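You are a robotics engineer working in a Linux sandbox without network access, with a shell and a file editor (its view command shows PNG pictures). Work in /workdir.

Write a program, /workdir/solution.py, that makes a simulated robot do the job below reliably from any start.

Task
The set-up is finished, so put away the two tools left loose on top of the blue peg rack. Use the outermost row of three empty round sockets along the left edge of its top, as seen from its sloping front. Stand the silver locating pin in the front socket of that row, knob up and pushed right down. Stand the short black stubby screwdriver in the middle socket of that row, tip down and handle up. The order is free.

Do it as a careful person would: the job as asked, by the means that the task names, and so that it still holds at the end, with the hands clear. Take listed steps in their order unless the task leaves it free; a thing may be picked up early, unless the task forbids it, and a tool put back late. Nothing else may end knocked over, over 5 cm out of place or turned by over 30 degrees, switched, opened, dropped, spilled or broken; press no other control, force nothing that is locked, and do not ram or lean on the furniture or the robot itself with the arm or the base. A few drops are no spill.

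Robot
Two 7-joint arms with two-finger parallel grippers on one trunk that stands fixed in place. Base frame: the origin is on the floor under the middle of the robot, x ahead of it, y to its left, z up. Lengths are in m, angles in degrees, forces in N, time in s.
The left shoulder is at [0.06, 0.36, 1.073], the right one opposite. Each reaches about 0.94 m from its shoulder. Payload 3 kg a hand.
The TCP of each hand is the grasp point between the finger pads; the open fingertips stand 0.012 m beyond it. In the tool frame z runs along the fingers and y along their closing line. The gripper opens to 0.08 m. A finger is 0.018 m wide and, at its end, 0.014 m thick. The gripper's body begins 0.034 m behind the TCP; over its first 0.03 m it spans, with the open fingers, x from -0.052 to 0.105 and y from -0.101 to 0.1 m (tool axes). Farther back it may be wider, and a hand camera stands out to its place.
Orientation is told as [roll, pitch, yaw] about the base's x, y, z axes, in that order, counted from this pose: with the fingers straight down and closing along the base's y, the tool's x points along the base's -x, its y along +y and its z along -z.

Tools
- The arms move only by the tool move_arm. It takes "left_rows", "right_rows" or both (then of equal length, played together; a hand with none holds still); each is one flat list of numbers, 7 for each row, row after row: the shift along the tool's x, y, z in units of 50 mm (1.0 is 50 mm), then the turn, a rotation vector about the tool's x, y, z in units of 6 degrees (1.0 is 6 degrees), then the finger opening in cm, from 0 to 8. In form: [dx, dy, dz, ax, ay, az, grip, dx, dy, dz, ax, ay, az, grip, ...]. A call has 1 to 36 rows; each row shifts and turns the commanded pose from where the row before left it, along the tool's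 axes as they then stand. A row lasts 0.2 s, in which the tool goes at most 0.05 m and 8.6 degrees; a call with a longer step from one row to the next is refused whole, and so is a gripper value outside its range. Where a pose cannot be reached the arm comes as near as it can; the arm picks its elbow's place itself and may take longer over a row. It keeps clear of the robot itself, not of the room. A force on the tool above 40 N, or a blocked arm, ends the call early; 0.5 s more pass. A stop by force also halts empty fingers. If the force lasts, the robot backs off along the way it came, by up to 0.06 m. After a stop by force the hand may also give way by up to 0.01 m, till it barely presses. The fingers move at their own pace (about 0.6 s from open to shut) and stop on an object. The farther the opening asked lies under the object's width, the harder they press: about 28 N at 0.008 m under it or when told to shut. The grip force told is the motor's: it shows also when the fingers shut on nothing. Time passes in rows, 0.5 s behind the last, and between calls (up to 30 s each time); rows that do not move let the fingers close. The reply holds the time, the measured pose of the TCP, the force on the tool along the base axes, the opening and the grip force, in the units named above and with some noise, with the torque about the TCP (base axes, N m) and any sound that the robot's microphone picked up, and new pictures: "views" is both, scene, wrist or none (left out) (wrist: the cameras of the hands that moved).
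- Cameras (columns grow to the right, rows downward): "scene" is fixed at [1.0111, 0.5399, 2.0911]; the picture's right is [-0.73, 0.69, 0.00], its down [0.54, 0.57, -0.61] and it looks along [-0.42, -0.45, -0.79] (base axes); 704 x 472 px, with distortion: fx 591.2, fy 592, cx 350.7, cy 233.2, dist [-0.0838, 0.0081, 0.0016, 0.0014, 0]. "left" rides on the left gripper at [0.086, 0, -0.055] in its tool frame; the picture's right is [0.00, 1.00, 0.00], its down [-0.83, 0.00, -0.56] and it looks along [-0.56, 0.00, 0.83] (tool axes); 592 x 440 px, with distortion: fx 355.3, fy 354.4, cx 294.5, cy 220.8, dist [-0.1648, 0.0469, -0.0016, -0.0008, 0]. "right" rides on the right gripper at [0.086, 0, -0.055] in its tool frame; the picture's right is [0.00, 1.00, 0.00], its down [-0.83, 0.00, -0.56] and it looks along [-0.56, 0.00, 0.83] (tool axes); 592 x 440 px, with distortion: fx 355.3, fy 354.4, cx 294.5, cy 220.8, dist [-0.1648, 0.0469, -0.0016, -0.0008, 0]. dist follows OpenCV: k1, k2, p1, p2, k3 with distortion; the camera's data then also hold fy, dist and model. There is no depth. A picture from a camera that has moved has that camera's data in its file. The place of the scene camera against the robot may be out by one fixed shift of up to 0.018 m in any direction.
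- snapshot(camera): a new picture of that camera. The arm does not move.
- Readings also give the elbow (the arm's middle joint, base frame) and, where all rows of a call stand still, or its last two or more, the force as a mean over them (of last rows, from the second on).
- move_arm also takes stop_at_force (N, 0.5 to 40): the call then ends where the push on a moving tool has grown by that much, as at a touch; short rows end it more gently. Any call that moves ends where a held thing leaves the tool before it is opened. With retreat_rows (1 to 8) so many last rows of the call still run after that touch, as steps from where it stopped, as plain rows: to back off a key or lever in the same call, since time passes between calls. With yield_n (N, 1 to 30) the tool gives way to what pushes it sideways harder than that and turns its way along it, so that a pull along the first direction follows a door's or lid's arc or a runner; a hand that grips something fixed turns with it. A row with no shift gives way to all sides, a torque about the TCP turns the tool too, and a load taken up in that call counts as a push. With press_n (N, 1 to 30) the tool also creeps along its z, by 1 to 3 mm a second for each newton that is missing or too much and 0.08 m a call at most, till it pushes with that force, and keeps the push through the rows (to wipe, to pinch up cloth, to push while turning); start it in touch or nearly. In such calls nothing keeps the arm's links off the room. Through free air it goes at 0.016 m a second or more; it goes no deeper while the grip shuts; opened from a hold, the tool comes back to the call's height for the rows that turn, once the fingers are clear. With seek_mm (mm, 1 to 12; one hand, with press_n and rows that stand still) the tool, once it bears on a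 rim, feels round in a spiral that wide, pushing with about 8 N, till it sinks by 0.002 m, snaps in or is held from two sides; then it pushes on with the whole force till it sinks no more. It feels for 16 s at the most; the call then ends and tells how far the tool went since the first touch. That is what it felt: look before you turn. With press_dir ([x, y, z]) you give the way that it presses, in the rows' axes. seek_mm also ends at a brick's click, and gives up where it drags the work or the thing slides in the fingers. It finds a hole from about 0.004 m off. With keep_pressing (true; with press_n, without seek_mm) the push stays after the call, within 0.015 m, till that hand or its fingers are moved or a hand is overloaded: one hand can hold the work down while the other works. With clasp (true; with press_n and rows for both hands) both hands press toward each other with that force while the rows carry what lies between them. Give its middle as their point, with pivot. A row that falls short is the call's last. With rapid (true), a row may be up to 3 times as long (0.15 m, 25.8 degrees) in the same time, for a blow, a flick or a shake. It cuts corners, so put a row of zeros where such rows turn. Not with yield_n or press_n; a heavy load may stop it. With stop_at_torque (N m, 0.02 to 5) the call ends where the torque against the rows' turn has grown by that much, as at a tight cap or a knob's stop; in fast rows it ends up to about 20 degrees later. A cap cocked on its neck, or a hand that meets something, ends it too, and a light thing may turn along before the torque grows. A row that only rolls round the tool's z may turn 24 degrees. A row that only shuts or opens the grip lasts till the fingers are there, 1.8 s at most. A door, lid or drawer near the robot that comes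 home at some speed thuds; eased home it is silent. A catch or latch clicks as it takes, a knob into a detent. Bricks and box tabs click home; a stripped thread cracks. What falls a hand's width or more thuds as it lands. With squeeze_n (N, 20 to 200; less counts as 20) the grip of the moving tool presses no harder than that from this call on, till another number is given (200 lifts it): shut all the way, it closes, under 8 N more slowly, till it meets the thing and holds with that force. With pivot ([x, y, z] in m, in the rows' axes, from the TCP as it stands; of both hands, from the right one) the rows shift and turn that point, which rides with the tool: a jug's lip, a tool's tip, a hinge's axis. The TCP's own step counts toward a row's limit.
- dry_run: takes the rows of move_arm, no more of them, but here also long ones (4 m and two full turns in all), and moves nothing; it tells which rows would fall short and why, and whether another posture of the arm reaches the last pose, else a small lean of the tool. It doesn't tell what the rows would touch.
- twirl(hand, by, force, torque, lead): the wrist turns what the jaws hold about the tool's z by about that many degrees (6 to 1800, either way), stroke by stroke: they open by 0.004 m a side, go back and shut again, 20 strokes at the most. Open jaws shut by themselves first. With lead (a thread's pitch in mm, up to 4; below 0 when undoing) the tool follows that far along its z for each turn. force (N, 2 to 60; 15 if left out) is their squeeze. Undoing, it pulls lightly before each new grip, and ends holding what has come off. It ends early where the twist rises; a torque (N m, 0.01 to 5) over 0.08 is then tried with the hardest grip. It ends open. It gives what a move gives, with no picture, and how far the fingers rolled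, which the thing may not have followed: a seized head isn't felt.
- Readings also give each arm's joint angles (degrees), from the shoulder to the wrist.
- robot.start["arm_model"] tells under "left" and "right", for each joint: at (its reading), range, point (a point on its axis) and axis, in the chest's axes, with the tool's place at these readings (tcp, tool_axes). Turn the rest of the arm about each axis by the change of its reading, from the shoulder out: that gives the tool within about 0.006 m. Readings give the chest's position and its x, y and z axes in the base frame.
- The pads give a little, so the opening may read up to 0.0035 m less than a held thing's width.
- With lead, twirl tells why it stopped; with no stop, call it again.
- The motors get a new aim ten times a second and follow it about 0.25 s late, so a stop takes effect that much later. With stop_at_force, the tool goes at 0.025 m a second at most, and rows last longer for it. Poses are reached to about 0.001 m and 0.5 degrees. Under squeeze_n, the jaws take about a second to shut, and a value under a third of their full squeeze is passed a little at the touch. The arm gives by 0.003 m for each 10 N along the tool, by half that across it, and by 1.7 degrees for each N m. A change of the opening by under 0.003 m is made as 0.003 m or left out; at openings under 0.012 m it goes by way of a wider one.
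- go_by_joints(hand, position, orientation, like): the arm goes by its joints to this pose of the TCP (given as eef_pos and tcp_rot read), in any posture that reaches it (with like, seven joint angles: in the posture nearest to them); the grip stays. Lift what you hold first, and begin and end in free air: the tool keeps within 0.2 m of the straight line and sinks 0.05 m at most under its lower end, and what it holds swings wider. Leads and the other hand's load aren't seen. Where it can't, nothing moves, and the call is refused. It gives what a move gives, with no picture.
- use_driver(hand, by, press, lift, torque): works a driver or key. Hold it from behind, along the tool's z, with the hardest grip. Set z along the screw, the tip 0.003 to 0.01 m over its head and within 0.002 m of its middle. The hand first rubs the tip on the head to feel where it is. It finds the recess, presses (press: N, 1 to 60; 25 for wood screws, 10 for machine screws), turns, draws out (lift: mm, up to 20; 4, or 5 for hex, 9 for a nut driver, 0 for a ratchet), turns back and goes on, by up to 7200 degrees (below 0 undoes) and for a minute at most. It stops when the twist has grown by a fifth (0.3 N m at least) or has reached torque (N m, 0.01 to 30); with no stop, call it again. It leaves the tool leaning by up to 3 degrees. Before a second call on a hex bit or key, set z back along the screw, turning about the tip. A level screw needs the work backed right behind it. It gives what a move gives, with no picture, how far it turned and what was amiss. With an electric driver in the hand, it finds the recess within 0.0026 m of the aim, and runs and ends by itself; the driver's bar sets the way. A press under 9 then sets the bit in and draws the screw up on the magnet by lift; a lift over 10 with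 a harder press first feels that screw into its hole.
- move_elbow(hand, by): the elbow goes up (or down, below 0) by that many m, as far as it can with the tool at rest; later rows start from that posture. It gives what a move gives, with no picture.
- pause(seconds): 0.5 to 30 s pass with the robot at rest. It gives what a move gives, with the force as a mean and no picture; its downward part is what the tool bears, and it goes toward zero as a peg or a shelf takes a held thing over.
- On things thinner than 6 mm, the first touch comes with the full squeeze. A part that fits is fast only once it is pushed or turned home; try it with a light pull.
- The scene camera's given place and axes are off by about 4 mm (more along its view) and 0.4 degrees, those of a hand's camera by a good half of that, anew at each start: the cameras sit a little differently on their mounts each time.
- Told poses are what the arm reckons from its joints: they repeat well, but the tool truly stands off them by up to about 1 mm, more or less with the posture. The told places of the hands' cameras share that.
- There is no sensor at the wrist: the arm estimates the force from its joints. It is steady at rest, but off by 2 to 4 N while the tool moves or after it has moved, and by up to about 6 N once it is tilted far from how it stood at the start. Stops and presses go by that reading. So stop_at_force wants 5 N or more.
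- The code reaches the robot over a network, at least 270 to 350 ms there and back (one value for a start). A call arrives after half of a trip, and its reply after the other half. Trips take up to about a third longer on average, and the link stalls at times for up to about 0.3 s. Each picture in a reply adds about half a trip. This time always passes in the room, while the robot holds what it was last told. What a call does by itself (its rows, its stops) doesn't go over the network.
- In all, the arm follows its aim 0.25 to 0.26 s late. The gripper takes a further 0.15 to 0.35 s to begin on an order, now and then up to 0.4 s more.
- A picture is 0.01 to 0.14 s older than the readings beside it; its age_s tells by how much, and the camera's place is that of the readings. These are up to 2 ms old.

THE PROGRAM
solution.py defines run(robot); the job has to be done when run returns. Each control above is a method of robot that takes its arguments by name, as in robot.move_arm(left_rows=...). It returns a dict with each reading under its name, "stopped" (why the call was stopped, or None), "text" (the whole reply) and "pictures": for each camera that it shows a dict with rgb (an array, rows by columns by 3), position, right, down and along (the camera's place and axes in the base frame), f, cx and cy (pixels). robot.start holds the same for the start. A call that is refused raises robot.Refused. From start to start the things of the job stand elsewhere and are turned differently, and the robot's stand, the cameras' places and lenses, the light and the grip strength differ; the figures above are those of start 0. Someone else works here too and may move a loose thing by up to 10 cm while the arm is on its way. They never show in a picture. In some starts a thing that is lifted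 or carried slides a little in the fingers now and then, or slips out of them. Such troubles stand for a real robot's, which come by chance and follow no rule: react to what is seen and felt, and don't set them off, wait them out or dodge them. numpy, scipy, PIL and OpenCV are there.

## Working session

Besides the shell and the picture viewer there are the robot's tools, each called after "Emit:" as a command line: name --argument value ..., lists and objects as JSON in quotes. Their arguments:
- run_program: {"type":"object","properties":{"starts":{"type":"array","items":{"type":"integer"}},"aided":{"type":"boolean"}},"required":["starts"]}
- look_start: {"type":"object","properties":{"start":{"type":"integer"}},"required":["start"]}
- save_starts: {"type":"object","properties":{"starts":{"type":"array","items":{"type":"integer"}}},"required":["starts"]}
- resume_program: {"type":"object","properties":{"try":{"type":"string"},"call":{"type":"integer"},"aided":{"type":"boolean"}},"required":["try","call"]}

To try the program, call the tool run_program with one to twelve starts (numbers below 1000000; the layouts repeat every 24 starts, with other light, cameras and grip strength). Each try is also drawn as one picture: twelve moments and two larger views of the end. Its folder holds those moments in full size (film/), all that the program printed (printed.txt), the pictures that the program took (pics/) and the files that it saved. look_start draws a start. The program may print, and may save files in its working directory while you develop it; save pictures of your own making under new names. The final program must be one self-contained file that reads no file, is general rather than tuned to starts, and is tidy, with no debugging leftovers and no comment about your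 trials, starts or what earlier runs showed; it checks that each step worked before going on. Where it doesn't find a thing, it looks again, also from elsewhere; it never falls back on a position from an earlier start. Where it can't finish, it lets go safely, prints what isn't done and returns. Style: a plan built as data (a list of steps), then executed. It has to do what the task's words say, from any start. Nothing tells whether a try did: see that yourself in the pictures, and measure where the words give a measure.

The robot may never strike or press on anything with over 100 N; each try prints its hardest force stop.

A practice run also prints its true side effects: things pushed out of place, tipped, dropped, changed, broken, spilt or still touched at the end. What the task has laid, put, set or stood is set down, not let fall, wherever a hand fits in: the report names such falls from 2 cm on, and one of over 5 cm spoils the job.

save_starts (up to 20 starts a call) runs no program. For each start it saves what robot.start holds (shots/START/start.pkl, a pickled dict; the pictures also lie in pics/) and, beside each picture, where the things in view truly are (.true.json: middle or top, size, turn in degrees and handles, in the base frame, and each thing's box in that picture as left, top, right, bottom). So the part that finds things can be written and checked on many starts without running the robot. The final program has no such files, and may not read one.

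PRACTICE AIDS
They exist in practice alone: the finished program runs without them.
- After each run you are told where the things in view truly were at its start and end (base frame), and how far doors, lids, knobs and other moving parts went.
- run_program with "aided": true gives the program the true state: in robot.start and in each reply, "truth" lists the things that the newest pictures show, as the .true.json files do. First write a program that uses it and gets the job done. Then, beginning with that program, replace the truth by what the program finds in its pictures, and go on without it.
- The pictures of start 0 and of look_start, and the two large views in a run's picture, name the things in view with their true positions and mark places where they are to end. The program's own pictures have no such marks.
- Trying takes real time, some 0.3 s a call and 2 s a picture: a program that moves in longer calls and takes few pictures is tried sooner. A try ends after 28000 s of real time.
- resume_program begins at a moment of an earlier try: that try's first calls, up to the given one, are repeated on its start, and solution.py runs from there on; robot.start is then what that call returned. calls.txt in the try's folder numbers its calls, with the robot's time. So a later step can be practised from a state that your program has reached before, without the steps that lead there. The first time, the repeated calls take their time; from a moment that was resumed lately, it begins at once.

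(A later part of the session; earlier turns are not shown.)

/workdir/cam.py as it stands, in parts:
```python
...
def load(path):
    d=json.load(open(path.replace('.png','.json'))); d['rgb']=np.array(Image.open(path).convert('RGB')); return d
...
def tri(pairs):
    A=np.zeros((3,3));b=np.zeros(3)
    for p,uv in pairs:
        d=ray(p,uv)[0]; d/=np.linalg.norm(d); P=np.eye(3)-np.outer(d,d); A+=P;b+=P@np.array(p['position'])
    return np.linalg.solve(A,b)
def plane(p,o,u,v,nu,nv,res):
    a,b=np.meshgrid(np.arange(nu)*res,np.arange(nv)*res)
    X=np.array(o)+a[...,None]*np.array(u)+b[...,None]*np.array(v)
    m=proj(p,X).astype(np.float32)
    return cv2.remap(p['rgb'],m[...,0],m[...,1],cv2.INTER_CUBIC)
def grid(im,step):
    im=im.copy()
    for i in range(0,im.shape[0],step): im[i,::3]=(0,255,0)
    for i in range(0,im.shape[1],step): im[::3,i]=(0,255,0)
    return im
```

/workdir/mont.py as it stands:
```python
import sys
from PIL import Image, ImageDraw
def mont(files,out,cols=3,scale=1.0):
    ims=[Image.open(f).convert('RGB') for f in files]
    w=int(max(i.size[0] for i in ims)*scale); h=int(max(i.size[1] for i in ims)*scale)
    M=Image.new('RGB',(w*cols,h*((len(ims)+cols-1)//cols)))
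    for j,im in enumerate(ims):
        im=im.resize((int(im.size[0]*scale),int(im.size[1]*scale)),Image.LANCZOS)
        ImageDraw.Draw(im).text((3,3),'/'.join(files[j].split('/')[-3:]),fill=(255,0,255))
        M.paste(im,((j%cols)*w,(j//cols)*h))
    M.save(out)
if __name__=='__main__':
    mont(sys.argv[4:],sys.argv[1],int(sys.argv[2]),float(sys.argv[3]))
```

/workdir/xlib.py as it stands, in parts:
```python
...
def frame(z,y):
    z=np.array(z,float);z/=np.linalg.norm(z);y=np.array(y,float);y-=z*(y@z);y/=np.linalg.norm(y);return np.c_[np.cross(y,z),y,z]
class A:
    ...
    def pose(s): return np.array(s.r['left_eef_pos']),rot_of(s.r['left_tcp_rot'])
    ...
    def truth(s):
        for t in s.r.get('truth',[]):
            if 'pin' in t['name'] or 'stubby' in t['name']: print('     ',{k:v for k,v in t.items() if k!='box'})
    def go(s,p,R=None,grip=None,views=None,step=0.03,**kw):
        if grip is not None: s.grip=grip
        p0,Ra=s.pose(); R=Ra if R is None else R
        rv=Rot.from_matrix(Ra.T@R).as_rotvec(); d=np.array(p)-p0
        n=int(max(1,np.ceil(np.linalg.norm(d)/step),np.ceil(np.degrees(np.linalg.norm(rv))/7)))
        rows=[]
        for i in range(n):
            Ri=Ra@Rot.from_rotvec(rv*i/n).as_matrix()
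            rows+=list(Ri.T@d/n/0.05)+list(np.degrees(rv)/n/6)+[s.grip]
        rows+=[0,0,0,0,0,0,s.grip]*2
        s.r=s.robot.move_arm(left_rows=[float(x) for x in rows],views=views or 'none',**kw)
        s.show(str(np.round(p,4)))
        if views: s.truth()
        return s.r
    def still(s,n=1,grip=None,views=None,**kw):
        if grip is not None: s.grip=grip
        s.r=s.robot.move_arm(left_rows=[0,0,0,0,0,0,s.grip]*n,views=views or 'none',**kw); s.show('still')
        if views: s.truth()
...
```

```bash
cd /workdir; sed -e "s/'size': \[[^]]*\], //; s/'name': //; s/aluminium locating //; s/stubby //" runs/005_start4/printed.txt | cut -c1-330 | head -42; python3 mont.py m.png 4 0.8 $(ls runs/005_start4/pics/*left.png | tail -n +2 | head -16)
```

```text
[0.646 0.208 1.17 ] 3.7 [0.6467, 0.2079, 1.1698] [0.1, -0.1, -90.0] None [15.1, 7.8, -0.6, 94.1, 0.1, 78.0, -75.6] F [1.4, 0.8, -0.6] T [-0.13, 0.11, -0.01] w 0.0599 0.1
      {'pin', 'centre': [0.646, 0.205, 1.084], 'yaw': 153.0, 'tilt': 0, 'foot_top_z': [1.05, 1.118]}
      {'screwdriver', 'centre': [0.744, 0.19, 1.066], 'yaw': 38.0, 'tilt': 0, 'foot_top_z': [1.05, 1.083], 'handles': [[0.724, 0.174, 1.066]]}
[0.646 0.208 1.086] 6.3 [0.6458, 0.2092, 1.0859] [0.1, -0.1, -90.0] None [14.8, 9.2, -0.3, 104.6, 0.1, 66.1, -75.6] F [1.9, -0.2, 0.5] T [-0.06, 0.11, 0.02] w 0.0599 0.1
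      {'pin', 'centre': [0.646, 0.205, 1.084], 'yaw': 153.0, 'tilt': 0, 'foot_top_z': [1.05, 1.118]}
      {'screwdriver', 'centre': [0.744, 0.19, 1.066], 'yaw': 38.0, 'tilt': 0, 'foot_top_z': [1.05, 1.083], 'handles': [[0.724, 0.174, 1.066]]}
still 8.3 [0.6457, 0.209, 1.0854] [-0.1, 0.2, -90.0] None [14.8, 9.3, -0.3, 104.4, -0.1, 66.4, -75.4] F [0.4, -1.5, 0.5] T [0.13, 0.03, -0.07] w 0.032 27.9
      {'pin', 'centre': [0.646, 0.205, 1.084], 'yaw': 153.0, 'tilt': 0, 'foot_top_z': [1.05, 1.118]}
      {'screwdriver', 'centre': [0.744, 0.19, 1.066], 'yaw': 38.0, 'tilt': 0, 'foot_top_z': [1.05, 1.083], 'handles': [[0.724, 0.174, 1.066]]}
[0.646 0.208 1.096] 9.9 [0.6454, 0.2077, 1.0962] [-0.1, 0.2, -90.0] None [14.8, 9.0, -0.2, 103.2, -0.1, 67.9, -75.3] F [-0.4, -2.5, -1.8] T [0.11, -0.16, 0.04] w 0.032 27.7
      {'pin', 'centre': [0.645, 0.203, 1.095], 'yaw': 153.0, 'tilt': 0, 'foot_top_z': [1.061, 1.129]}
      {'screwdriver', 'centre': [0.744, 0.19, 1.066], 'yaw': 38.0, 'tilt': 0, 'foot_top_z': [1.05, 1.083], 'handles': [[0.724, 0.174, 1.066]]}
[0.601 0.203 1.096] 11.9 [0.6012, 0.2032, 1.0954] [0.2, -0.2, -89.9] None [15.5, 1.6, 0.6, 113.0, 0.1, 65.2, -73.8] F [2.0, -0.7, -0.2] T [-0.07, 0.07, 0.06] w 0.032 28.1
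      {'pin', 'centre': [0.601, 0.199, 1.094], 'yaw': 153.0, 'tilt': 1, 'foot_top_z': [1.06, 1.128]}
      {'screwdriver', 'centre': [0.744, 0.19, 1.066], 'yaw': 38.0, 'tilt': 0, 'foot_top_z': [1.05, 1.083], 'handles': [[0.724, 0.174, 1.066]]}
[0.601 0.203 1.06 ] 14.2 [0.6016, 0.2032, 1.0849] [0.3, -0.4, -90.0] stopped in row 7 (left hand): the force on the tool changed by as much as was asked; the commanded pose now lies on the row's line, as far along as the tool got [15.4, 1.9, 0.7, 114.1, 0.3, 63.5, -74.0] F [1.3, -0.3, -0.2] T [0.01, -0.03, 0.02] w 0.032 28.3
     ["stopped in row 7 (left hand): the force on the tool changed by as much as was asked; the commanded pose now lies on the row's line, as far along as the tool got"]
      {'pin', 'centre': [0.601, 0.199, 1.084], 'yaw': 153.0, 'tilt': 1, 'foot_top_z': [1.049, 1.118]}
      {'screwdriver', 'centre': [0.744, 0.19, 1.066], 'yaw': 38.0, 'tilt': 0, 'foot_top_z': [1.05, 1.083], 'handles': [[0.724, 0.174, 1.066]]}
still 18.9 [0.6006, 0.2042, 1.078] [0.5, -0.2, -89.9] stopped in row 5 (left hand): it sank and bears again, or is held from two sides; the commanded pose is now the measured one [15.3, 2.0, 0.7, 115.2, 0.0, 62.3, -73.9] F [0.6, -0.6, -0.2] T [-0.05, 0.04, -0.01] w 0.032 28.0
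     ['the left tool went since the first touch: [-0.0009, 0.0011, -0.0073]', 'stopped in row 5 (left hand): it sank and bears again, or is held from two sides; the commanded pose is now the measured one']
      {'pin', 'centre': [0.601, 0.2, 1.077], 'yaw': 153.0, 'tilt': 1, 'foot_top_z': [1.042, 1.111]}
      {'screwdriver', 'centre': [0.744, 0.19, 1.066], 'yaw': 38.0, 'tilt': 0, 'foot_top_z': [1.05, 1.083], 'handles': [[0.724, 0.174, 1.066]]}
still 20.5 [0.6006, 0.2042, 1.0781] [0.5, -0.2, -90.0] None [15.3, 2.0, 0.8, 115.2, 0.0, 62.3, -73.9] F [0.6, -0.7, -0.2] T [-0.05, 0.11, 0.02] w 0.0601 0.0
      {'pin', 'centre': [0.601, 0.2, 1.077], 'yaw': 153.0, 'tilt': 1, 'foot_top_z': [1.042, 1.111]}
      {'screwdriver', 'centre': [0.744, 0.19, 1.066], 'yaw': 38.0, 'tilt': 0, 'foot_top_z': [1.05, 1.083], 'handles': [[0.724, 0.174, 1.066]]}
[0.601 0.203 1.17 ] 22.7 [0.6008, 0.2028, 1.1704] [0.2, 0.2, -89.9] None [15.2, -0.1, 1.1, 103.9, -0.3, 76.0, -73.6] F [1.7, -2.3, 0.0] T [0.11, 0.19, -0.1] w 0.0601 0.1
      {'pin', 'centre': [0.601, 0.2, 1.077], 'yaw': 153.0, 'tilt': 1, 'foot_top_z': [1.042, 1.111]}
      {'screwdriver', 'centre': [0.744, 0.19, 1.066], 'yaw': 38.0, 'tilt': 0, 'foot_top_z': [1.05, 1.083], 'handles': [[0.724, 0.174, 1.066]]}
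[[ 6.82437331e-01  6.15661475e-01  3.94005377e-01]
 [ 5.33178478e-01 -7.88010754e-01  3.07830738e-01]
 [ 5.00000000e-01  1.08257478e-19 -8.66025404e-01]]
[0.6925 0.1494 1.1553] 26.0 [0.6933, 0.149, 1.1548] [-0.2, 29.6, -142.0] None [19.7, 11.2, 5.1, 97.2, -31.4, 61.1, -104.4] F [-0.3, 0.8, -0.3] T [-0.11, 0.12, -0.15] w 0.0601 0.0
      {'pin', 'centre': [0.601, 0.2, 1.077], 'yaw': 153.0, 'tilt': 1, 'foot_top_z': [1.042, 1.111]}
      {'screwdriver', 'centre': [0.744, 0.19, 1.066], 'yaw': 38.0, 'tilt': 0, 'foot_top_z': [1.05, 1.083], 'handles': [[0.724, 0.174, 1.066]]}
[0.7043 0.1586 1.1093] 27.8 [0.7044, 0.159, 1.1093] [0.3, 30.1, -142.1] None [18.7, 13.4, 4.3, 100.9, -33.5, 54.5, -102.3] F [-0.8, -1.6, 0.7] T [-0.06, 0.2, 0.08] w 0.0601 0.0
[0.724 0.174 1.069] 30.9 [0.7232, 0.174, 1.0695] [-0.3, 30.1, -141.9] None [17.6, 17.6, 3.2, 100.6, -35.1, 50.8, -101.4] F [1.7, -2.0, 1.5] T [0.16, 0.21, 0.16] w 0.0601 0.1
      {'pin', 'centre': [0.601, 0.2, 1.077], 'yaw': 153.0, 'tilt': 1, 'foot_top_z': [1.042, 1.111]}
      {'screwdriver', 'centre': [0.744, 0.19, 1.066], 'yaw': 38.0, 'tilt': 0, 'foot_top_z': [1.05, 1.083], 'handles': [[0.724, 0.174, 1.066]]}
still 33.1 [0.7232, 0.174, 1.0695] [-0.3, 30.1, -141.9] None [17.6, 17.6, 3.2, 100.6, -35.1, 50.8, -101.4] F [1.4, -2.0, 1.3] T [0.14, 0.18, 0.17] w 0.0355 27.8
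      {'pin', 'centre': [0.601, 0.2, 1.077], 'yaw': 153.0, 'tilt': 1, 'foot_top_z': [1.042, 1.111]}
      {'screwdriver', 'centre': [0.744, 0.19, 1.066], 'yaw': 38.0, 'tilt': 0, 'foot_top_z': [1.05, 1.083], 'handles': [[0.724, 0.174, 1.066]]}
```

View /workdir/m.png

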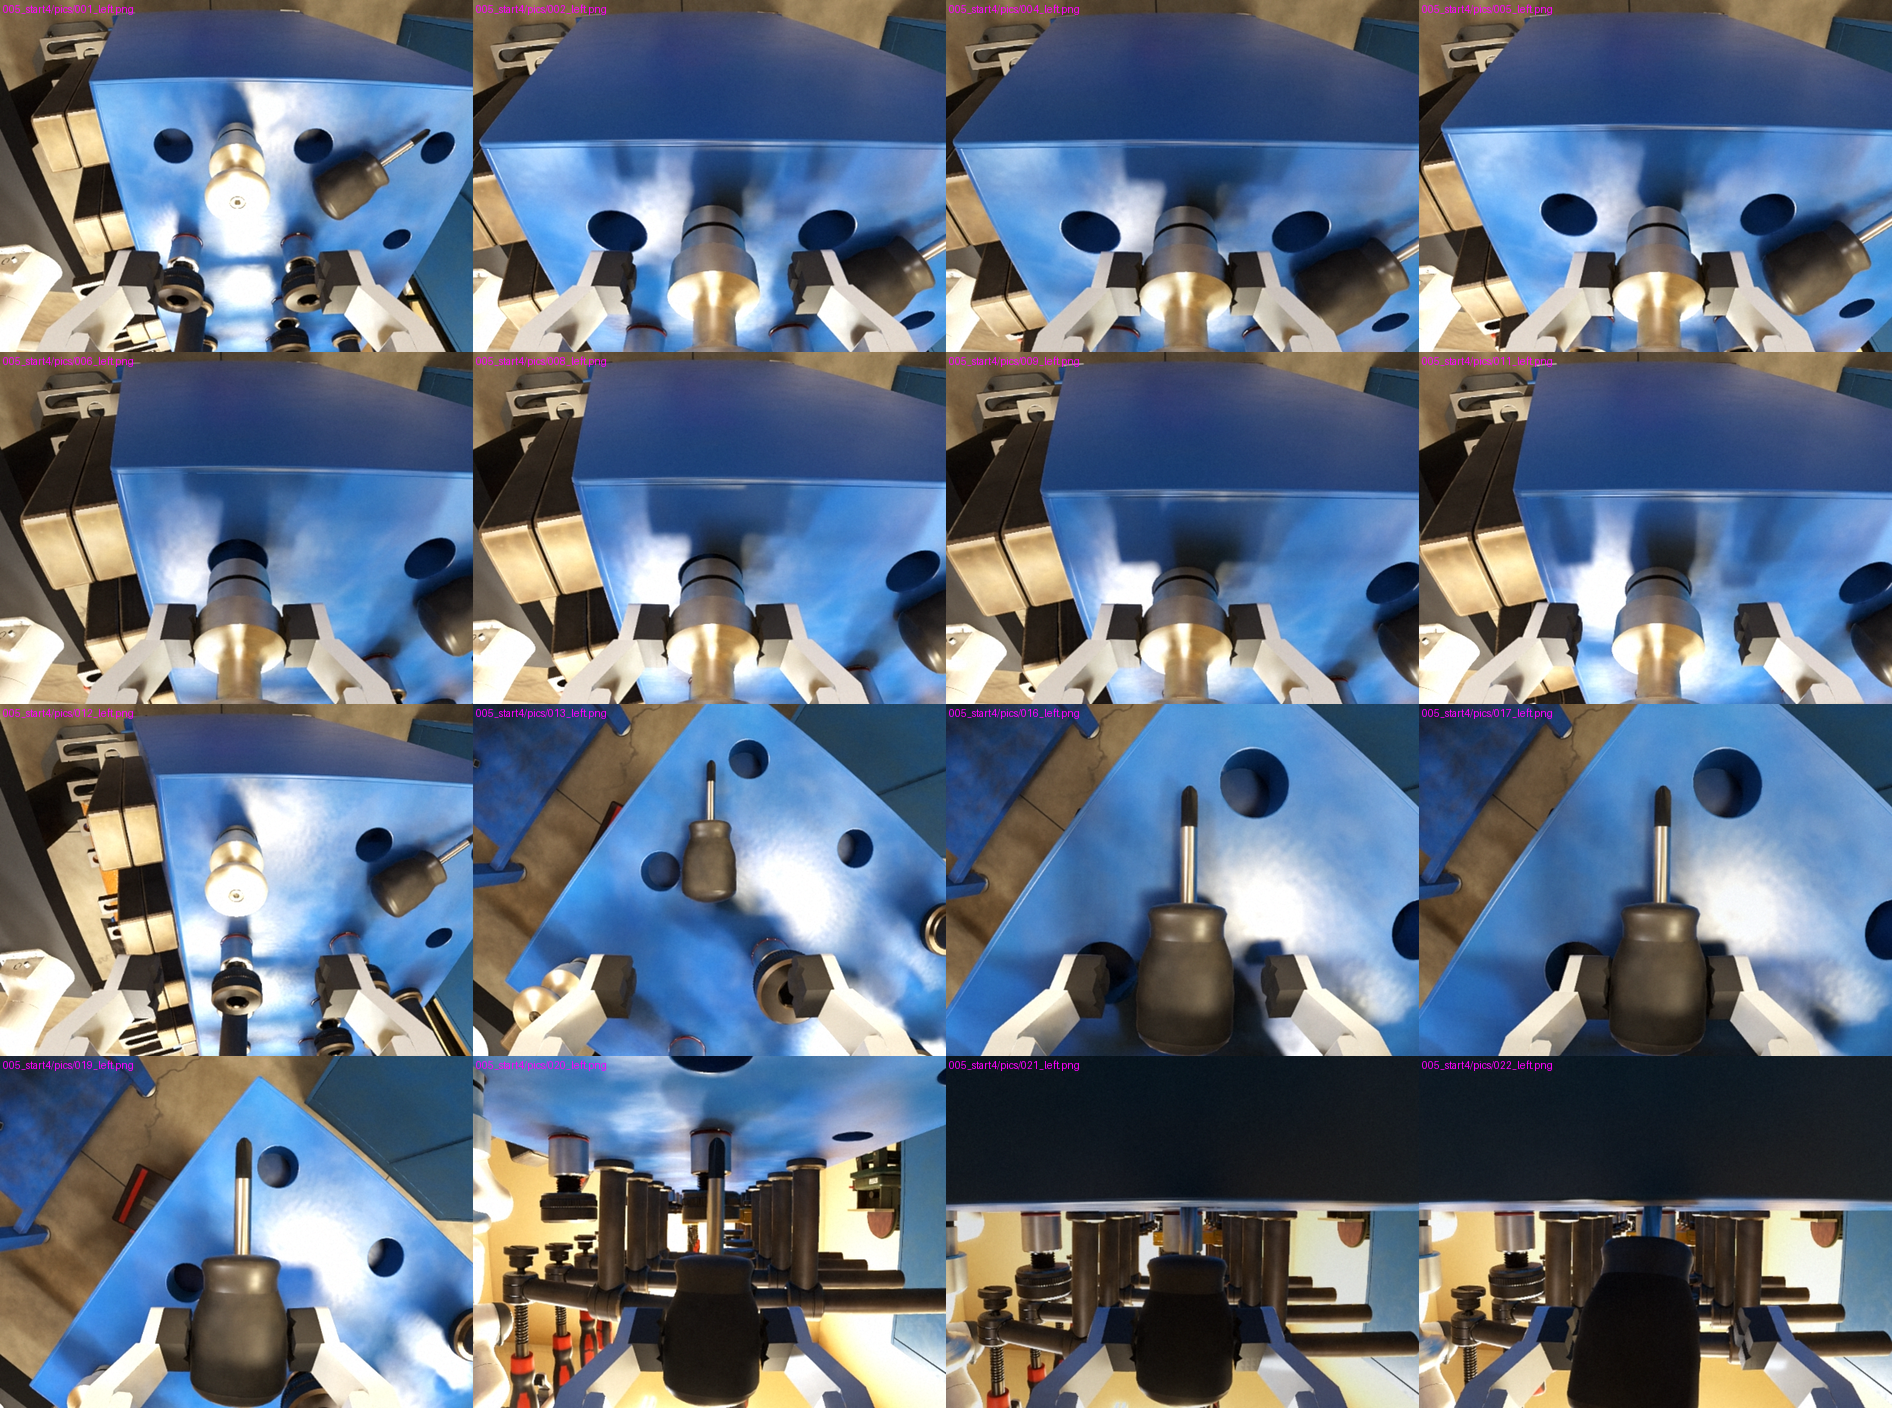

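```bash
cd /workdir; cat runs/005_start4/calls.txt | tail -8; ls runs/005_start4/film; python3 -c "
from PIL import Image
import glob
fs=sorted(glob.glob('runs/005_start4/pics/*scene.png'))[-5:]
ims=[Image.open(f).crop((180,280,380,460)).resize((400,360),Image.LANCZOS) for f in fs]
fs=sorted(glob.glob('runs/005_start4/pics/*left.png'))[-4:]
M=Image.new('RGB',(2000,360+372))
for i,m in enumerate(ims): M.paste(m,(400*i,0))
for i,f in enumerate(fs): M.paste(Image.open(f).point(lambda v:255*(v/255)**0.55).resize((500,372)),(500*i,360))
M.save('m.png')"
```

```text
12 30.9 s move_arm
13 33.1 s move_arm
14 35.1 s move_arm
15 39.5 s move_arm
16 43.1 s move_arm
17 44.9 s move_arm
18 46.8 s move_arm
19 50.1 s move_arm
00_0s.png
01_6s.png
02_12s.png
03_19s.png
04_23s.png
05_28s.png
06_39s.png
07_43s.png
08_45s.png
09_47s.png
10_50s.png
11_51s.png
```

View /workdir/m.png

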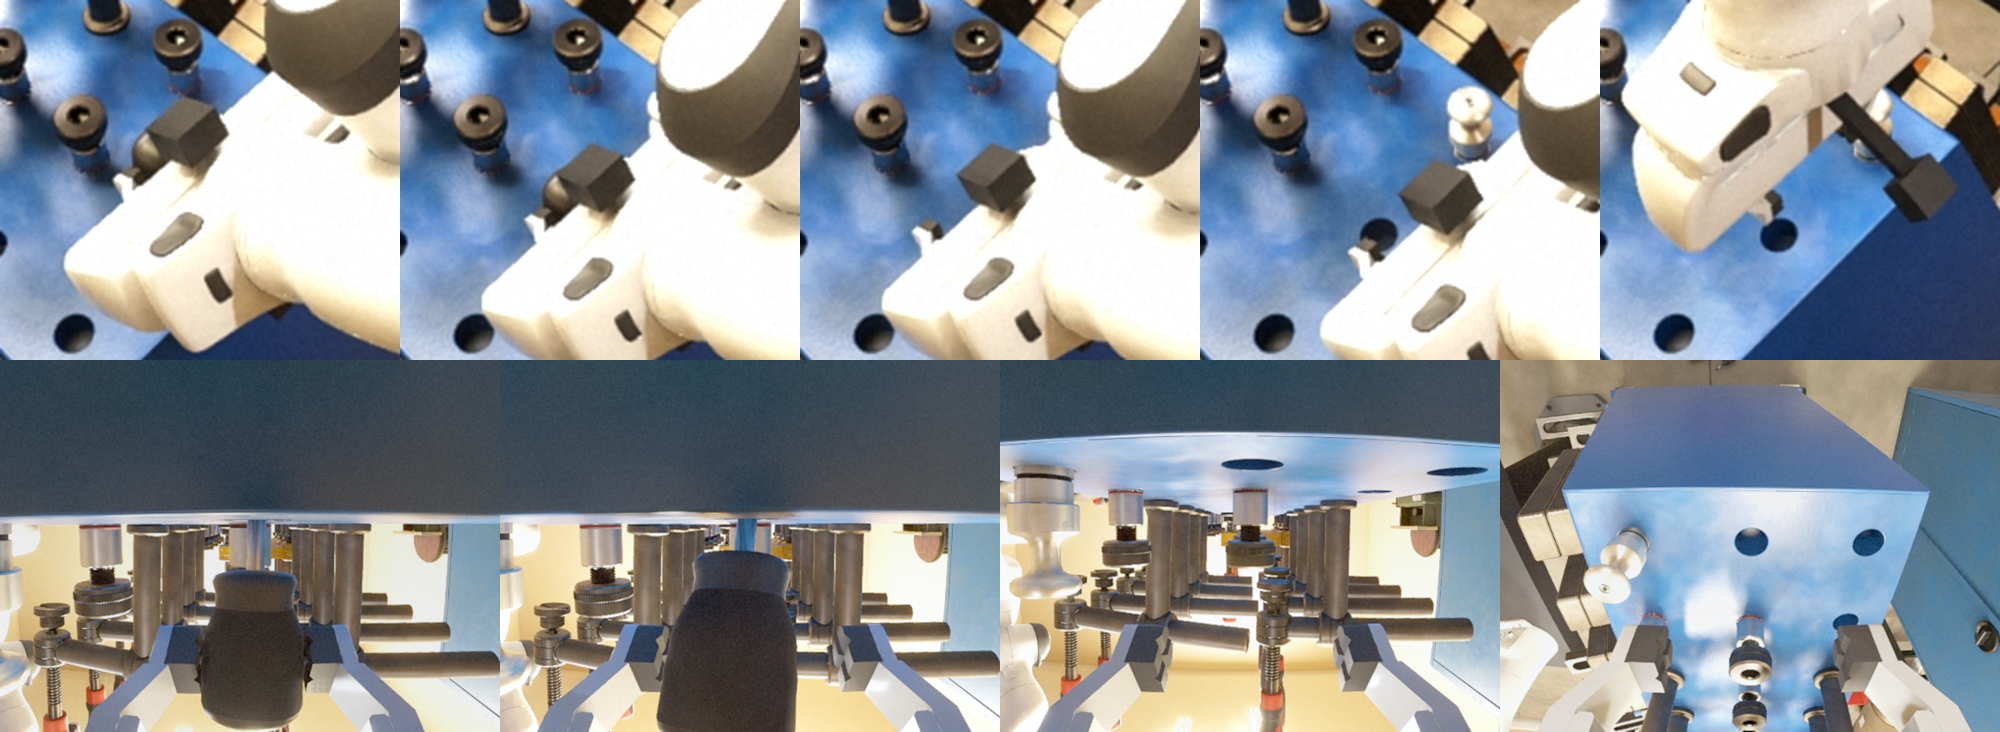

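```bash
cd /workdir; cat >> xlib.py <<'E'
def sd_state(r):
    t=[t for t in r['truth'] if 'stubby' in t['name']]
    if not t: return None
    t=t[0]; c=np.array(t['centre']); el=np.radians(t['tilt']); ya=np.radians(t['yaw'])
    d=c-np.array(t['handles'][0]); d/=np.linalg.norm(d)
    return c,d,t
def brief(r,f):
    s=sd_state(r)
    if s is None: print('   not seen'); return
    c,d,t=s; print('   SD centre',np.round((c-f)*1000),'tip',np.round((c+0.0475*d-f)*1000),'lean',round(np.degrees(np.arccos(-d[2]))),'tilt',t['tilt'],'yaw',t['yaw'],t['foot_top_z'])
E
cat xlib.py - > solution.py <<'E'
def run(robot):
    a=A(robot); a.grip=0; a.truth=lambda:None; a.show=lambda tag='':None
    f=np.array([0.701,0.2,1.05])
    p,R=a.pose()
    tip=R.T@(np.array([0.702,0.1975,1.024])-np.array([0.701,0.1999,1.098])); ax=R.T@np.array([0,0,-1.])
    for phi,ty in [(32,0.0105),(24,0.0),(12,-0.0055),(5,-0.009)]:
        print('TRIAL',phi,ty)
        th=np.radians(60-phi); z=np.array([0,-np.sin(th),-np.cos(th)]); R=frame(z,[1,0,0]); d=R@ax
        goal=f+[0,ty,-0.026]-R@tip
        a.go(goal-0.012*d+[0,0,0.003],R)
        r=a.go(goal+[0,0,-0.002],R,step=0.003,views='wrist',stop_at_force=6); print(r['stopped'],np.round((a.pose()[0]-goal)*1000,1)); brief(r,f)
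        r=a.still(1,grip=4.2,views='wrist'); brief(r,f)
        r=a.still(5,grip=7,views='wrist'); brief(r,f)
        r=a.still(15,views='both'); brief(r,f)
        c,d,t=sd_state(r)
        if t['foot_top_z'][1]<1.09: break
        y=np.cross(d,[0,0,1.]); y=np.array([1.,0,0]); y-=d*(y@d); y/=np.linalg.norm(y); z=Rot.from_rotvec(y*np.radians(-60)).apply(d)
        R=frame(z,y); a.go(c-0.0265*d,R); a.still(1,grip=0)
        p,R=a.pose(); tip=R.T@(c+0.0475*d-p); ax=R.T@d
        a.go(p-0.008*d+[0,0,0.004],R)
E
```

```text
(no output)
```

Emit:
resume_program --try "005_start4" --call 15 --aided true

```text
start 4: the program crashed; ended at 46 s after 3 calls; force stops 0; side effects: none; picture: runs/006_start4/film.png
truly, at the start (base frame, m): aluminium locating pin middle [0.646, 0.205, 1.084], turned 153.0 degrees; front end socket top [0.601, 0.2, 1.024], turned -90.0 degrees; stubby screwdriver middle [0.744, 0.19, 1.066], turned 38.0 degrees; centre end socket top [0.701, 0.2, 1.024], turned -90.0 degrees; black tube clamp screw middle [0.474, -0.095, 1.334], turned to 0.0 degrees (shut -360.0, open 4860.0); black tube clamp screw middle [0.459, -0.016, 1.33], turned to 0.0 degrees (shut -540.0, open 4680.0); black tube clamp screw middle [0.467, -0.205, 1.331], turned to 0.0 degrees (shut -630.0, open 4590.0); black tube clamp head middle [0.478, -0.098, 1.197], turned to -0.0 degrees (shut -169.0, open 171.0); black tube clamp head middle [0.467, -0.023, 1.194], turned to -0.0 degrees (shut -166.0, open 174.0); black tube clamp screw middle [0.468, -0.291, 1.329], turned to 0.0 degrees (shut -810.0, open 4410.0); black tube clamp head middle [0.472, -0.204, 1.196], turned to 0.0 degrees (shut -170.0, open 170.0); black tube clamp pad middle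 [0.48, -0.099, 1.158], slid to 0.0 (shut -0.005, open 0.054); black tube clamp pad middle [0.47, -0.025, 1.154], slid to 0.0 (shut -0.007, open 0.053); black tube clamp pad middle [0.474, -0.204, 1.155], slid to 0.0 (shut -0.008, open 0.052); black tube clamp arm middle [0.607, -0.1, 1.201], slid to 0.0 (shut -0.073, open 0.097); black tube clamp arm middle [0.594, -0.001, 1.201], slid to 0.0 (shut -0.083, open 0.087)
truly, at the end (base frame, m): aluminium locating pin middle [0.601, 0.2, 1.077], turned 153.0 degrees; front end socket top [0.601, 0.2, 1.024], turned -90.0 degrees; stubby screwdriver middle [0.699, 0.167, 1.066], turned 90.0 degrees; centre end socket top [0.701, 0.2, 1.024], turned -90.0 degrees; locking bolt head middle [0.701, 0.1, 1.097], turned to -0.0 degrees (shut 0.0, open 360.0); locking bolt middle [0.701, 0.1, 1.051], turned -60.0 degrees; black tube clamp screw middle [0.474, -0.095, 1.334], turned to 0.0 degrees (shut -360.0, open 4860.0); black tube clamp screw middle [0.459, -0.016, 1.33], turned to 0.0 degrees (shut -540.0, open 4680.0); locking bolt head middle [0.601, 0.1, 1.097], turned to -0.0 degrees (shut 0.0, open 360.0); locking bolt middle [0.601, 0.1, 1.051], turned -60.0 degrees; black tube clamp screw middle [0.467, -0.205, 1.331], turned to 0.0 degrees (shut -630.0, open 4590.0); locking bolt head middle [0.701, 0.0, 1.097], turned to -0.0 degrees (shut 0.0, open 360.0); locking bolt middle [0.701, 0.0, 1.051], turned -60.0 degrees; black tube clamp pad middle [0.73, -0.011, 1.154], slid to 0.0 (shut -0.012, open 0.046); black tube clamp middle [0.801, 0.0, 1.123], turned -83.0 degrees; black tube clamp middle [0.596, -0.001, 1.124], turned -80.0 degrees
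truly, parts that move: black tube clamp screw turns from -360 (shut) to 4860 (open) degrees: 0 at the start, 0 to 0 on the way, 0 at the end; black tube clamp screw turns from -540 (shut) to 4680 (open) degrees: 0 at the start, 0 to 0 on the way, 0 at the end; black tube clamp screw turns from -630 (shut) to 4590 (open) degrees: 0 at the start, 0 to 0 on the way, 0 at the end; black tube clamp head turns from -169 (shut) to 171 (open) degrees: -0 at the start, -0 to -0 on the way, -0 at the end; black tube clamp head turns from -166 (shut) to 174 (open) degrees: -0 at the start, -0 to -0 on the way, -0 at the end; black tube clamp screw turns from -810 (shut) to 4410 (open) degrees: 0 at the start, 0 to 0 on the way, 0 at the end; black tube clamp head turns from -170 (shut) to 170 (open) degrees: 0 at the start, 0 to 0 on the way, 0 at the end; black tube clamp pad slides from -5 (shut) to 54 (open) mm: 0 at the start, 0 to 0 on the way, 0 at the end
TRIAL 32 0.0105
stopped in row 6 (left hand): the force on the tool changed by as much as was asked; the commanded pose now lies on the row's line, as far along as the tool got [-0.3 -2.4  4.9]
   SD centre [ -1. -17.  19.] tip [ -1.  10. -20.] lean 34 tilt 57 yaw 89.0 [1.02, 1.118]
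Traceback (most recent call last):
  File "solution.py", line 57, in run
    r=a.still(1,grip=4.2,views='wrist'); brief(r,f)
                                         ~~~~~^^^^^
  File "solution.py", line 43, in brief
    s=sd_state(r)
  File "solution.py", line 37, in sd_state
    t=[t for t in r['truth'] if 'stubby' in t['name']]
                  ~^^^^^^^^^
TypeError: 'NoneType' object is not subscriptable
```

```bash
cd /workdir; python3 - <<'E'
s=open('xlib.py').read()
s=s.replace("        if views: s.truth()\ndef find","        if views: s.truth()\n        return s.r\ndef find")
open('xlib.py','w').write(s)
E
cat > exp.py <<'E'
def run(robot):
    a=A(robot); a.grip=0; a.truth=lambda:None; a.show=lambda tag='':None
    f=np.array([0.701,0.2,1.05])
    p,R=a.pose()
    tip=R.T@(np.array([0.702,0.1975,1.024])-np.array([0.701,0.1999,1.098])); ax=R.T@np.array([0,0,-1.])
    for phi,ty in TRIALS:
        print('TRIAL',phi,ty)
        th=np.radians(60-phi); z=np.array([0,-np.sin(th),-np.cos(th)]); R=frame(z,[1,0,0]); d=R@ax
        goal=f+[0,ty,-0.026]-R@tip
        a.go(goal-0.012*d+[0,0.002,0.003],R)
        r=a.go(goal+[0,0,-0.002],R,step=0.003,views='wrist',stop_at_force=6); print(bool(r['stopped']),np.round((a.pose()[0]-goal)*1000,1)); brief(r,f)
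        r=a.still(1,grip=4.0,views='wrist'); brief(r,f)
        r=a.still(5,grip=4.6,views='wrist'); brief(r,f)
        r=a.still(5,grip=7,views='wrist'); brief(r,f)
        r=a.still(25,views='both'); brief(r,f)
        c,d,t=sd_state(r)
        if t['foot_top_z'][1]<1.1: break
        y=np.array([1.,0,0]); y-=d*(y@d); y/=np.linalg.norm(y); z=Rot.from_rotvec(y*np.radians(-60)).apply(d)
        R=frame(z,y); a.go(c-0.0265*d,R); a.still(1,grip=0)
        p,R=a.pose(); tip=R.T@(c+0.0475*d-p); ax=R.T@d
        a.go(p-0.008*d+[0,0,0.004],R)
E
(cat xlib.py exp.py; echo "TRIALS=[(7,-0.008),(12,-0.0055),(18,-0.003),(24,0)]") > solution.py
```

```text
(no output)
```

Emit:
resume_program --try "005_start4" --call 15 --aided true

```text
start 4: the program ran to its end; ended at 55 s after 6 calls; force stops 0; side effects: none; picture: runs/007_start4/film.png
truly, at the start (base frame, m): aluminium locating pin middle [0.646, 0.205, 1.084], turned 153.0 degrees; front end socket top [0.601, 0.2, 1.024], turned -90.0 degrees; stubby screwdriver middle [0.744, 0.19, 1.066], turned 38.0 degrees; centre end socket top [0.701, 0.2, 1.024], turned -90.0 degrees; black tube clamp screw middle [0.474, -0.095, 1.334], turned to 0.0 degrees (shut -360.0, open 4860.0); black tube clamp screw middle [0.459, -0.016, 1.33], turned to 0.0 degrees (shut -540.0, open 4680.0); black tube clamp screw middle [0.467, -0.205, 1.331], turned to 0.0 degrees (shut -630.0, open 4590.0); black tube clamp head middle [0.478, -0.098, 1.197], turned to -0.0 degrees (shut -169.0, open 171.0); black tube clamp head middle [0.467, -0.023, 1.194], turned to -0.0 degrees (shut -166.0, open 174.0); black tube clamp screw middle [0.468, -0.291, 1.329], turned to 0.0 degrees (shut -810.0, open 4410.0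); black tube clamp head middle [0.472, -0.204, 1.196], turned to 0.0 degrees (shut -170.0, open 170.0); black tube clamp pad middle [0.48, -0.099, 1.158], slid to 0.0 (shut -0.005, open 0.054); black tube clamp pad middle [0.47, -0.025, 1.154], slid to 0.0 (shut -0.007, open 0.053); black tube clamp pad middle [0.474, -0.204, 1.155], slid to 0.0 (shut -0.008, open 0.052); black tube clamp arm middle [0.607, -0.1, 1.201], slid to 0.0 (shut -0.073, open 0.097); black tube clamp arm middle [0.594, -0.001, 1.201], slid to 0.0 (shut -0.083, open 0.087)
truly, at the end (base frame, m): aluminium locating pin middle [0.601, 0.2, 1.077], turned 153.0 degrees; front end socket top [0.601, 0.2, 1.024], turned -90.0 degrees; stubby screwdriver middle [0.711, 0.162, 1.066], turned 84.0 degrees; centre end socket top [0.701, 0.2, 1.024], turned -90.0 degrees; locking bolt head middle [0.701, 0.1, 1.097], turned to -0.0 degrees (shut 0.0, open 360.0); black tube clamp screw middle [0.474, -0.095, 1.334], turned to 0.0 degrees (shut -360.0, open 4860.0); locking bolt middle [0.701, 0.1, 1.051], turned -60.0 degrees; black tube clamp screw middle [0.459, -0.016, 1.33], turned to 0.0 degrees (shut -540.0, open 4680.0); locking bolt head middle [0.601, 0.1, 1.097], turned to -0.0 degrees (shut 0.0, open 360.0); black tube clamp screw middle [0.467, -0.205, 1.331], turned to 0.0 degrees (shut -630.0, open 4590.0); locking bolt middle [0.601, 0.1, 1.051], turned -60.0 degrees; locking bolt head middle [0.701, 0.0, 1.097], turned to -0.0 degrees (shut 0.0, open 360.0); locking bolt middle [0.701, 0.0, 1.051], turned -60.0 degrees; black tube clamp pad middle [0.73, -0.011, 1.154], slid to 0.0 (shut -0.012, open 0.046); black tube clamp head middle [0.73, -0.009, 1.2], turned to -0.0 degrees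 (shut -168.0, open 172.0); black tube clamp middle [0.801, 0.0, 1.123], turned -83.0 degrees
truly, parts that move: black tube clamp screw turns from -360 (shut) to 4860 (open) degrees: 0 at the start, 0 to 0 on the way, 0 at the end; black tube clamp screw turns from -540 (shut) to 4680 (open) degrees: 0 at the start, 0 to 0 on the way, 0 at the end; black tube clamp screw turns from -630 (shut) to 4590 (open) degrees: 0 at the start, 0 to 0 on the way, 0 at the end; black tube clamp head turns from -169 (shut) to 171 (open) degrees: -0 at the start, -0 to -0 on the way, -0 at the end; black tube clamp head turns from -166 (shut) to 174 (open) degrees: -0 at the start, -0 to -0 on the way, -0 at the end; black tube clamp screw turns from -810 (shut) to 4410 (open) degrees: 0 at the start, 0 to 0 on the way, 0 at the end; black tube clamp head turns from -170 (shut) to 170 (open) degrees: 0 at the start, 0 to 0 on the way, 0 at the end; black tube clamp pad slides from -5 (shut) to 54 (open) mm: 0 at the start, 0 to 0 on the way, 0 at the end
TRIAL 7 -0.008
True [-0.2  0.5 26.6]
   SD centre [ -1. -13.  48.] tip [-1. -4.  1.] lean 11 tilt 82 yaw 86.0 [1.049, 1.148]
   SD centre [  9. -38.  17.] tip [15.  9. 19.] lean 92 tilt 17 yaw 84.0 [1.045, 1.088]
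   SD centre [ 10. -38.  16.] tip [16.  9. 16.] lean 90 tilt 22 yaw 84.0 [1.044, 1.089]
   SD centre [ 10. -38.  16.] tip [16.  9. 16.] lean 90 tilt 22 yaw 84.0 [1.044, 1.089]
   SD centre [ 10. -38.  16.] tip [16.  9. 16.] lean 90 tilt 22 yaw 84.0 [1.044, 1.089]
```

```bash
cd /workdir; cat runs/007_start4/calls.txt | tail -7; ls runs/007_start4/pics runs/006_start4/pics; python3 -c "
from PIL import Image
import glob
fs=sorted(glob.glob('runs/007_start4/pics/*left.png'))[:2]+sorted(glob.glob('runs/006_start4/pics/*left.png'))[1:2]
M=Image.new('RGB',(1776,440))
for i,f in enumerate(fs): M.paste(Image.open(f).point(lambda v:255*(v/255)**0.6),(592*i,0))
M.save('m.png')"
```

```text
15 39.5 s move_arm
16 41.4 s move_arm
17 42.7 s move_arm
18 44.3 s move_arm
19 46.6 s move_arm
20 49.0 s move_arm
21 54.9 s move_arm
runs/006_start4/pics:
021_left.json
021_left.png
021_scene.json
021_scene.png
023_left.json
023_left.png
024_left.json
024_left.png

runs/007_start4/pics:
022_left.json
022_left.png
022_scene.json
022_scene.png
024_left.json
024_left.png
025_left.json
025_left.png
026_left.json
026_left.png
028_left.json
028_left.png
029_left.json
029_left.png
029_scene.json
029_scene.png
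```

View /workdir/m.png

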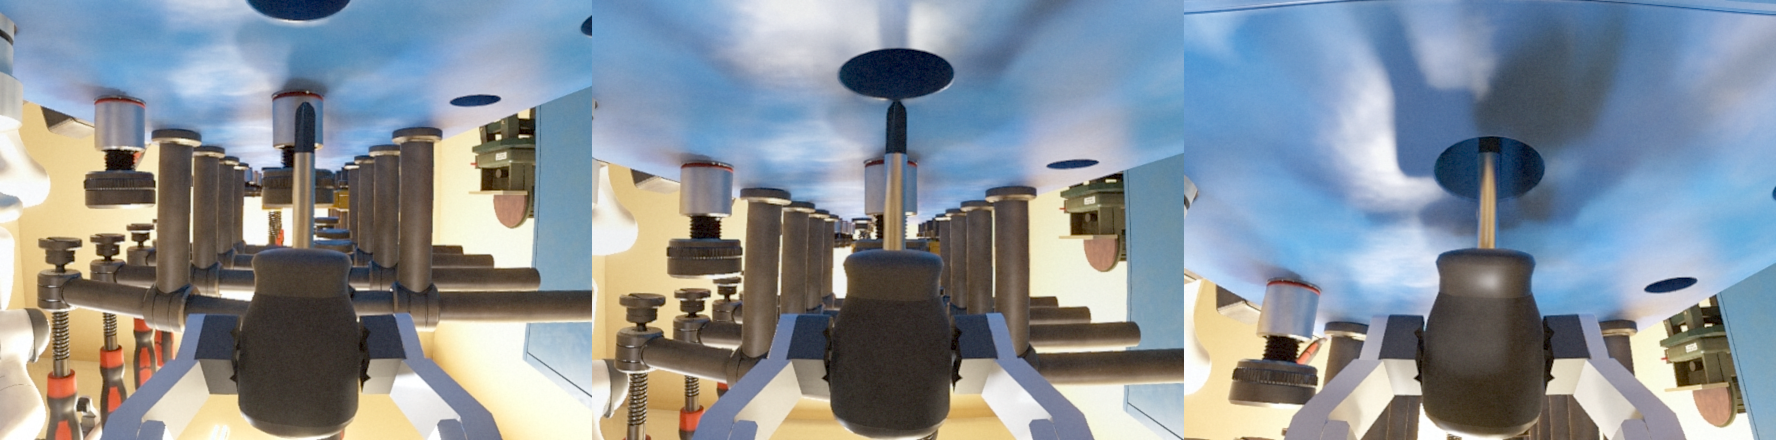

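```bash
cd /workdir; cat > t.py <<'E'
from cam import *
P={i:load(f'runs/003_start4/pics/{i:03d}_left.png') for i in [1,2,3,4,5,6,7,10,11]}
d=np.array([np.cos(np.radians(38)),np.sin(np.radians(38)),0]);n=np.array([-d[1],d[0],0]); c=np.array([0.744,0.19,1.066])
t=tri([(P[3],(295,198)),(P[4],(370,235)),(P[5],(382,160)),(P[7],(429,284))]); print(t,(t-c)@d,(t-c)@n)
g=lambda x:(255*(x/255.)**0.55).astype(np.uint8)
a=grid(plane(P[7],c-0.055*d+[0,0,0.024],d,[0,0,-1],1100,480,0.0001),100)
p=load('runs/005_start4/pics/016_left.png')
b=grid(plane(p,c-0.055*d-0.024*n,d,n,1100,480,0.0001),100)
Image.fromarray(g(np.vstack([a,b]))).save('z.png')
E
python3 t.py; sed -n '43,48p' runs/005_start4/printed.txt | cut -c1-330
```

```text
[0.7820407  0.21837789 1.05715001] 0.047447655902979224 -0.001058110233713303
[0.724 0.174 1.146] 35.1 [0.7242, 0.1745, 1.1461] [0.3, 30.0, -141.7] None [17.2, 14.6, 4.4, 94.3, -31.4, 58.7, -106.8] F [2.1, -1.0, -0.5] T [0.07, 0.34, 0.11] w 0.0353 27.5
      {'name': 'aluminium locating pin', 'centre': [0.601, 0.2, 1.077], 'size': [0.033, 0.033, 0.068], 'yaw': 153.0, 'tilt': 1, 'foot_top_z': [1.042, 1.111]}
      {'name': 'stubby screwdriver', 'centre': [0.745, 0.19, 1.143], 'size': [0.095, 0.036, 0.033], 'yaw': 38.0, 'tilt': 0, 'foot_top_z': [1.126, 1.16], 'handles': [[0.724, 0.174, 1.143]]}
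[[ 0.         1.         0.       ]
 [ 0.5        0.        -0.8660254]
 [-0.8660254  0.        -0.5      ]]
```

View /workdir/z.png

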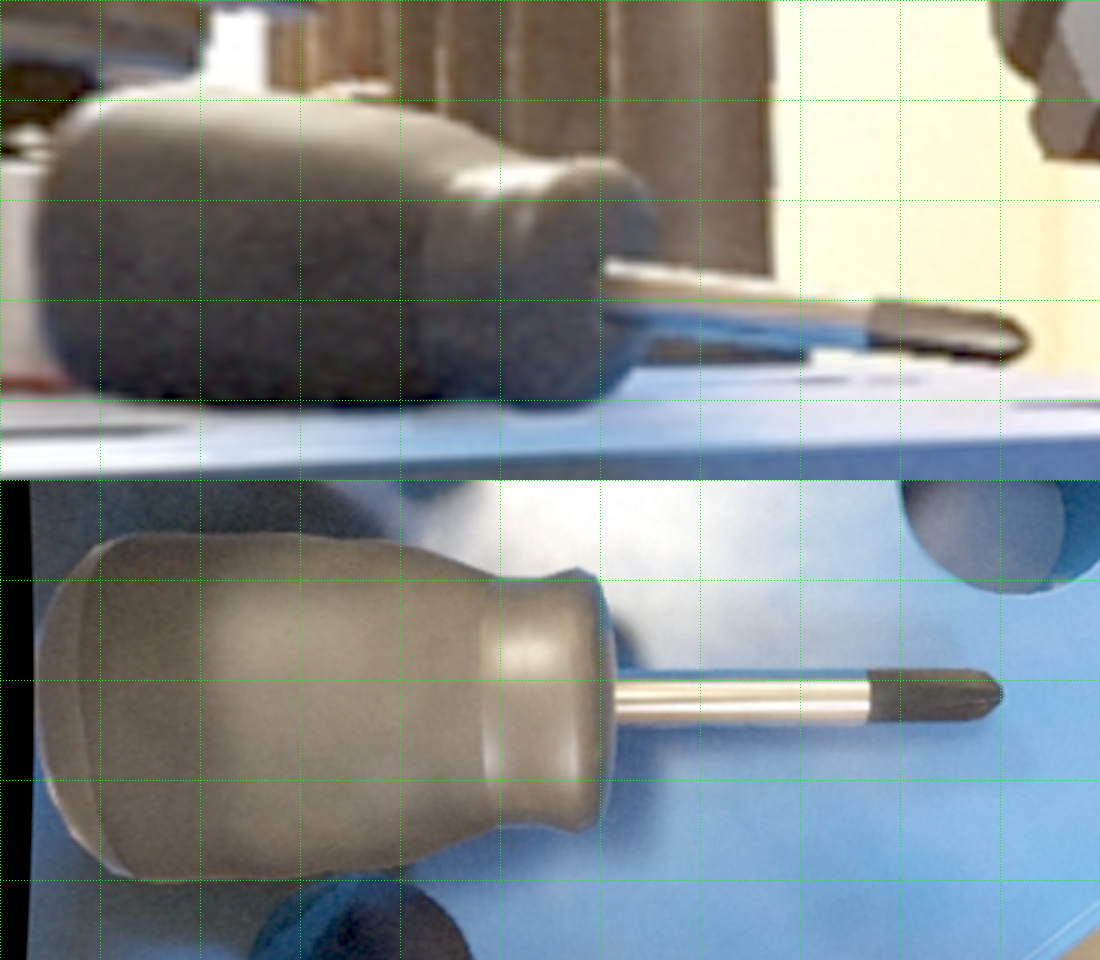

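```bash
cd /workdir
python3 - <<'E'
s=open('exp.py').read()
s=s.replace("np.array([0.702,0.1975,1.024])","np.array([0.7018,0.188,1.024])").replace("ax=R.T@np.array([0,0,-1.])","ax=R.T@np.array([0,-0.129,-0.9916])")
s=s.replace("60-phi","52.6-phi")
s=s.replace("        a.go(goal-0.012*d+[0,0.002,0.003],R)\n","        if phi==TRIALS[0][0]: a.go(f+[0,0,0.005]-R@tip,R)\n        a.go(goal-0.008*d+[0,0.002,0.003],R)\n")
s=s.replace("tip=R.T@(c+0.0475*d-p); ax=R.T@d","up=np.cross(y,d); up*=np.sign(up[1]); tip=R.T@(c+0.0475*d-0.009*up-p); ax=R.T@(0.9916*d-0.129*up)")
open('exp.py','w').write(s)
s=open('xlib.py').read()
s=s.replace("'tip',np.round((c+0.0475*d-f)*1000),'lean',round(np.degrees(np.arccos(-d[2]))),","'handle',np.round((np.array(t['handles'][0])-f)*1000),")
open('xlib.py','w').write(s)
E
(cat xlib.py exp.py; echo "TRIALS=[(7,-0.008),(12,-0.0055),(18,-0.003)]") > solution.py
```

```text
(no output)
```

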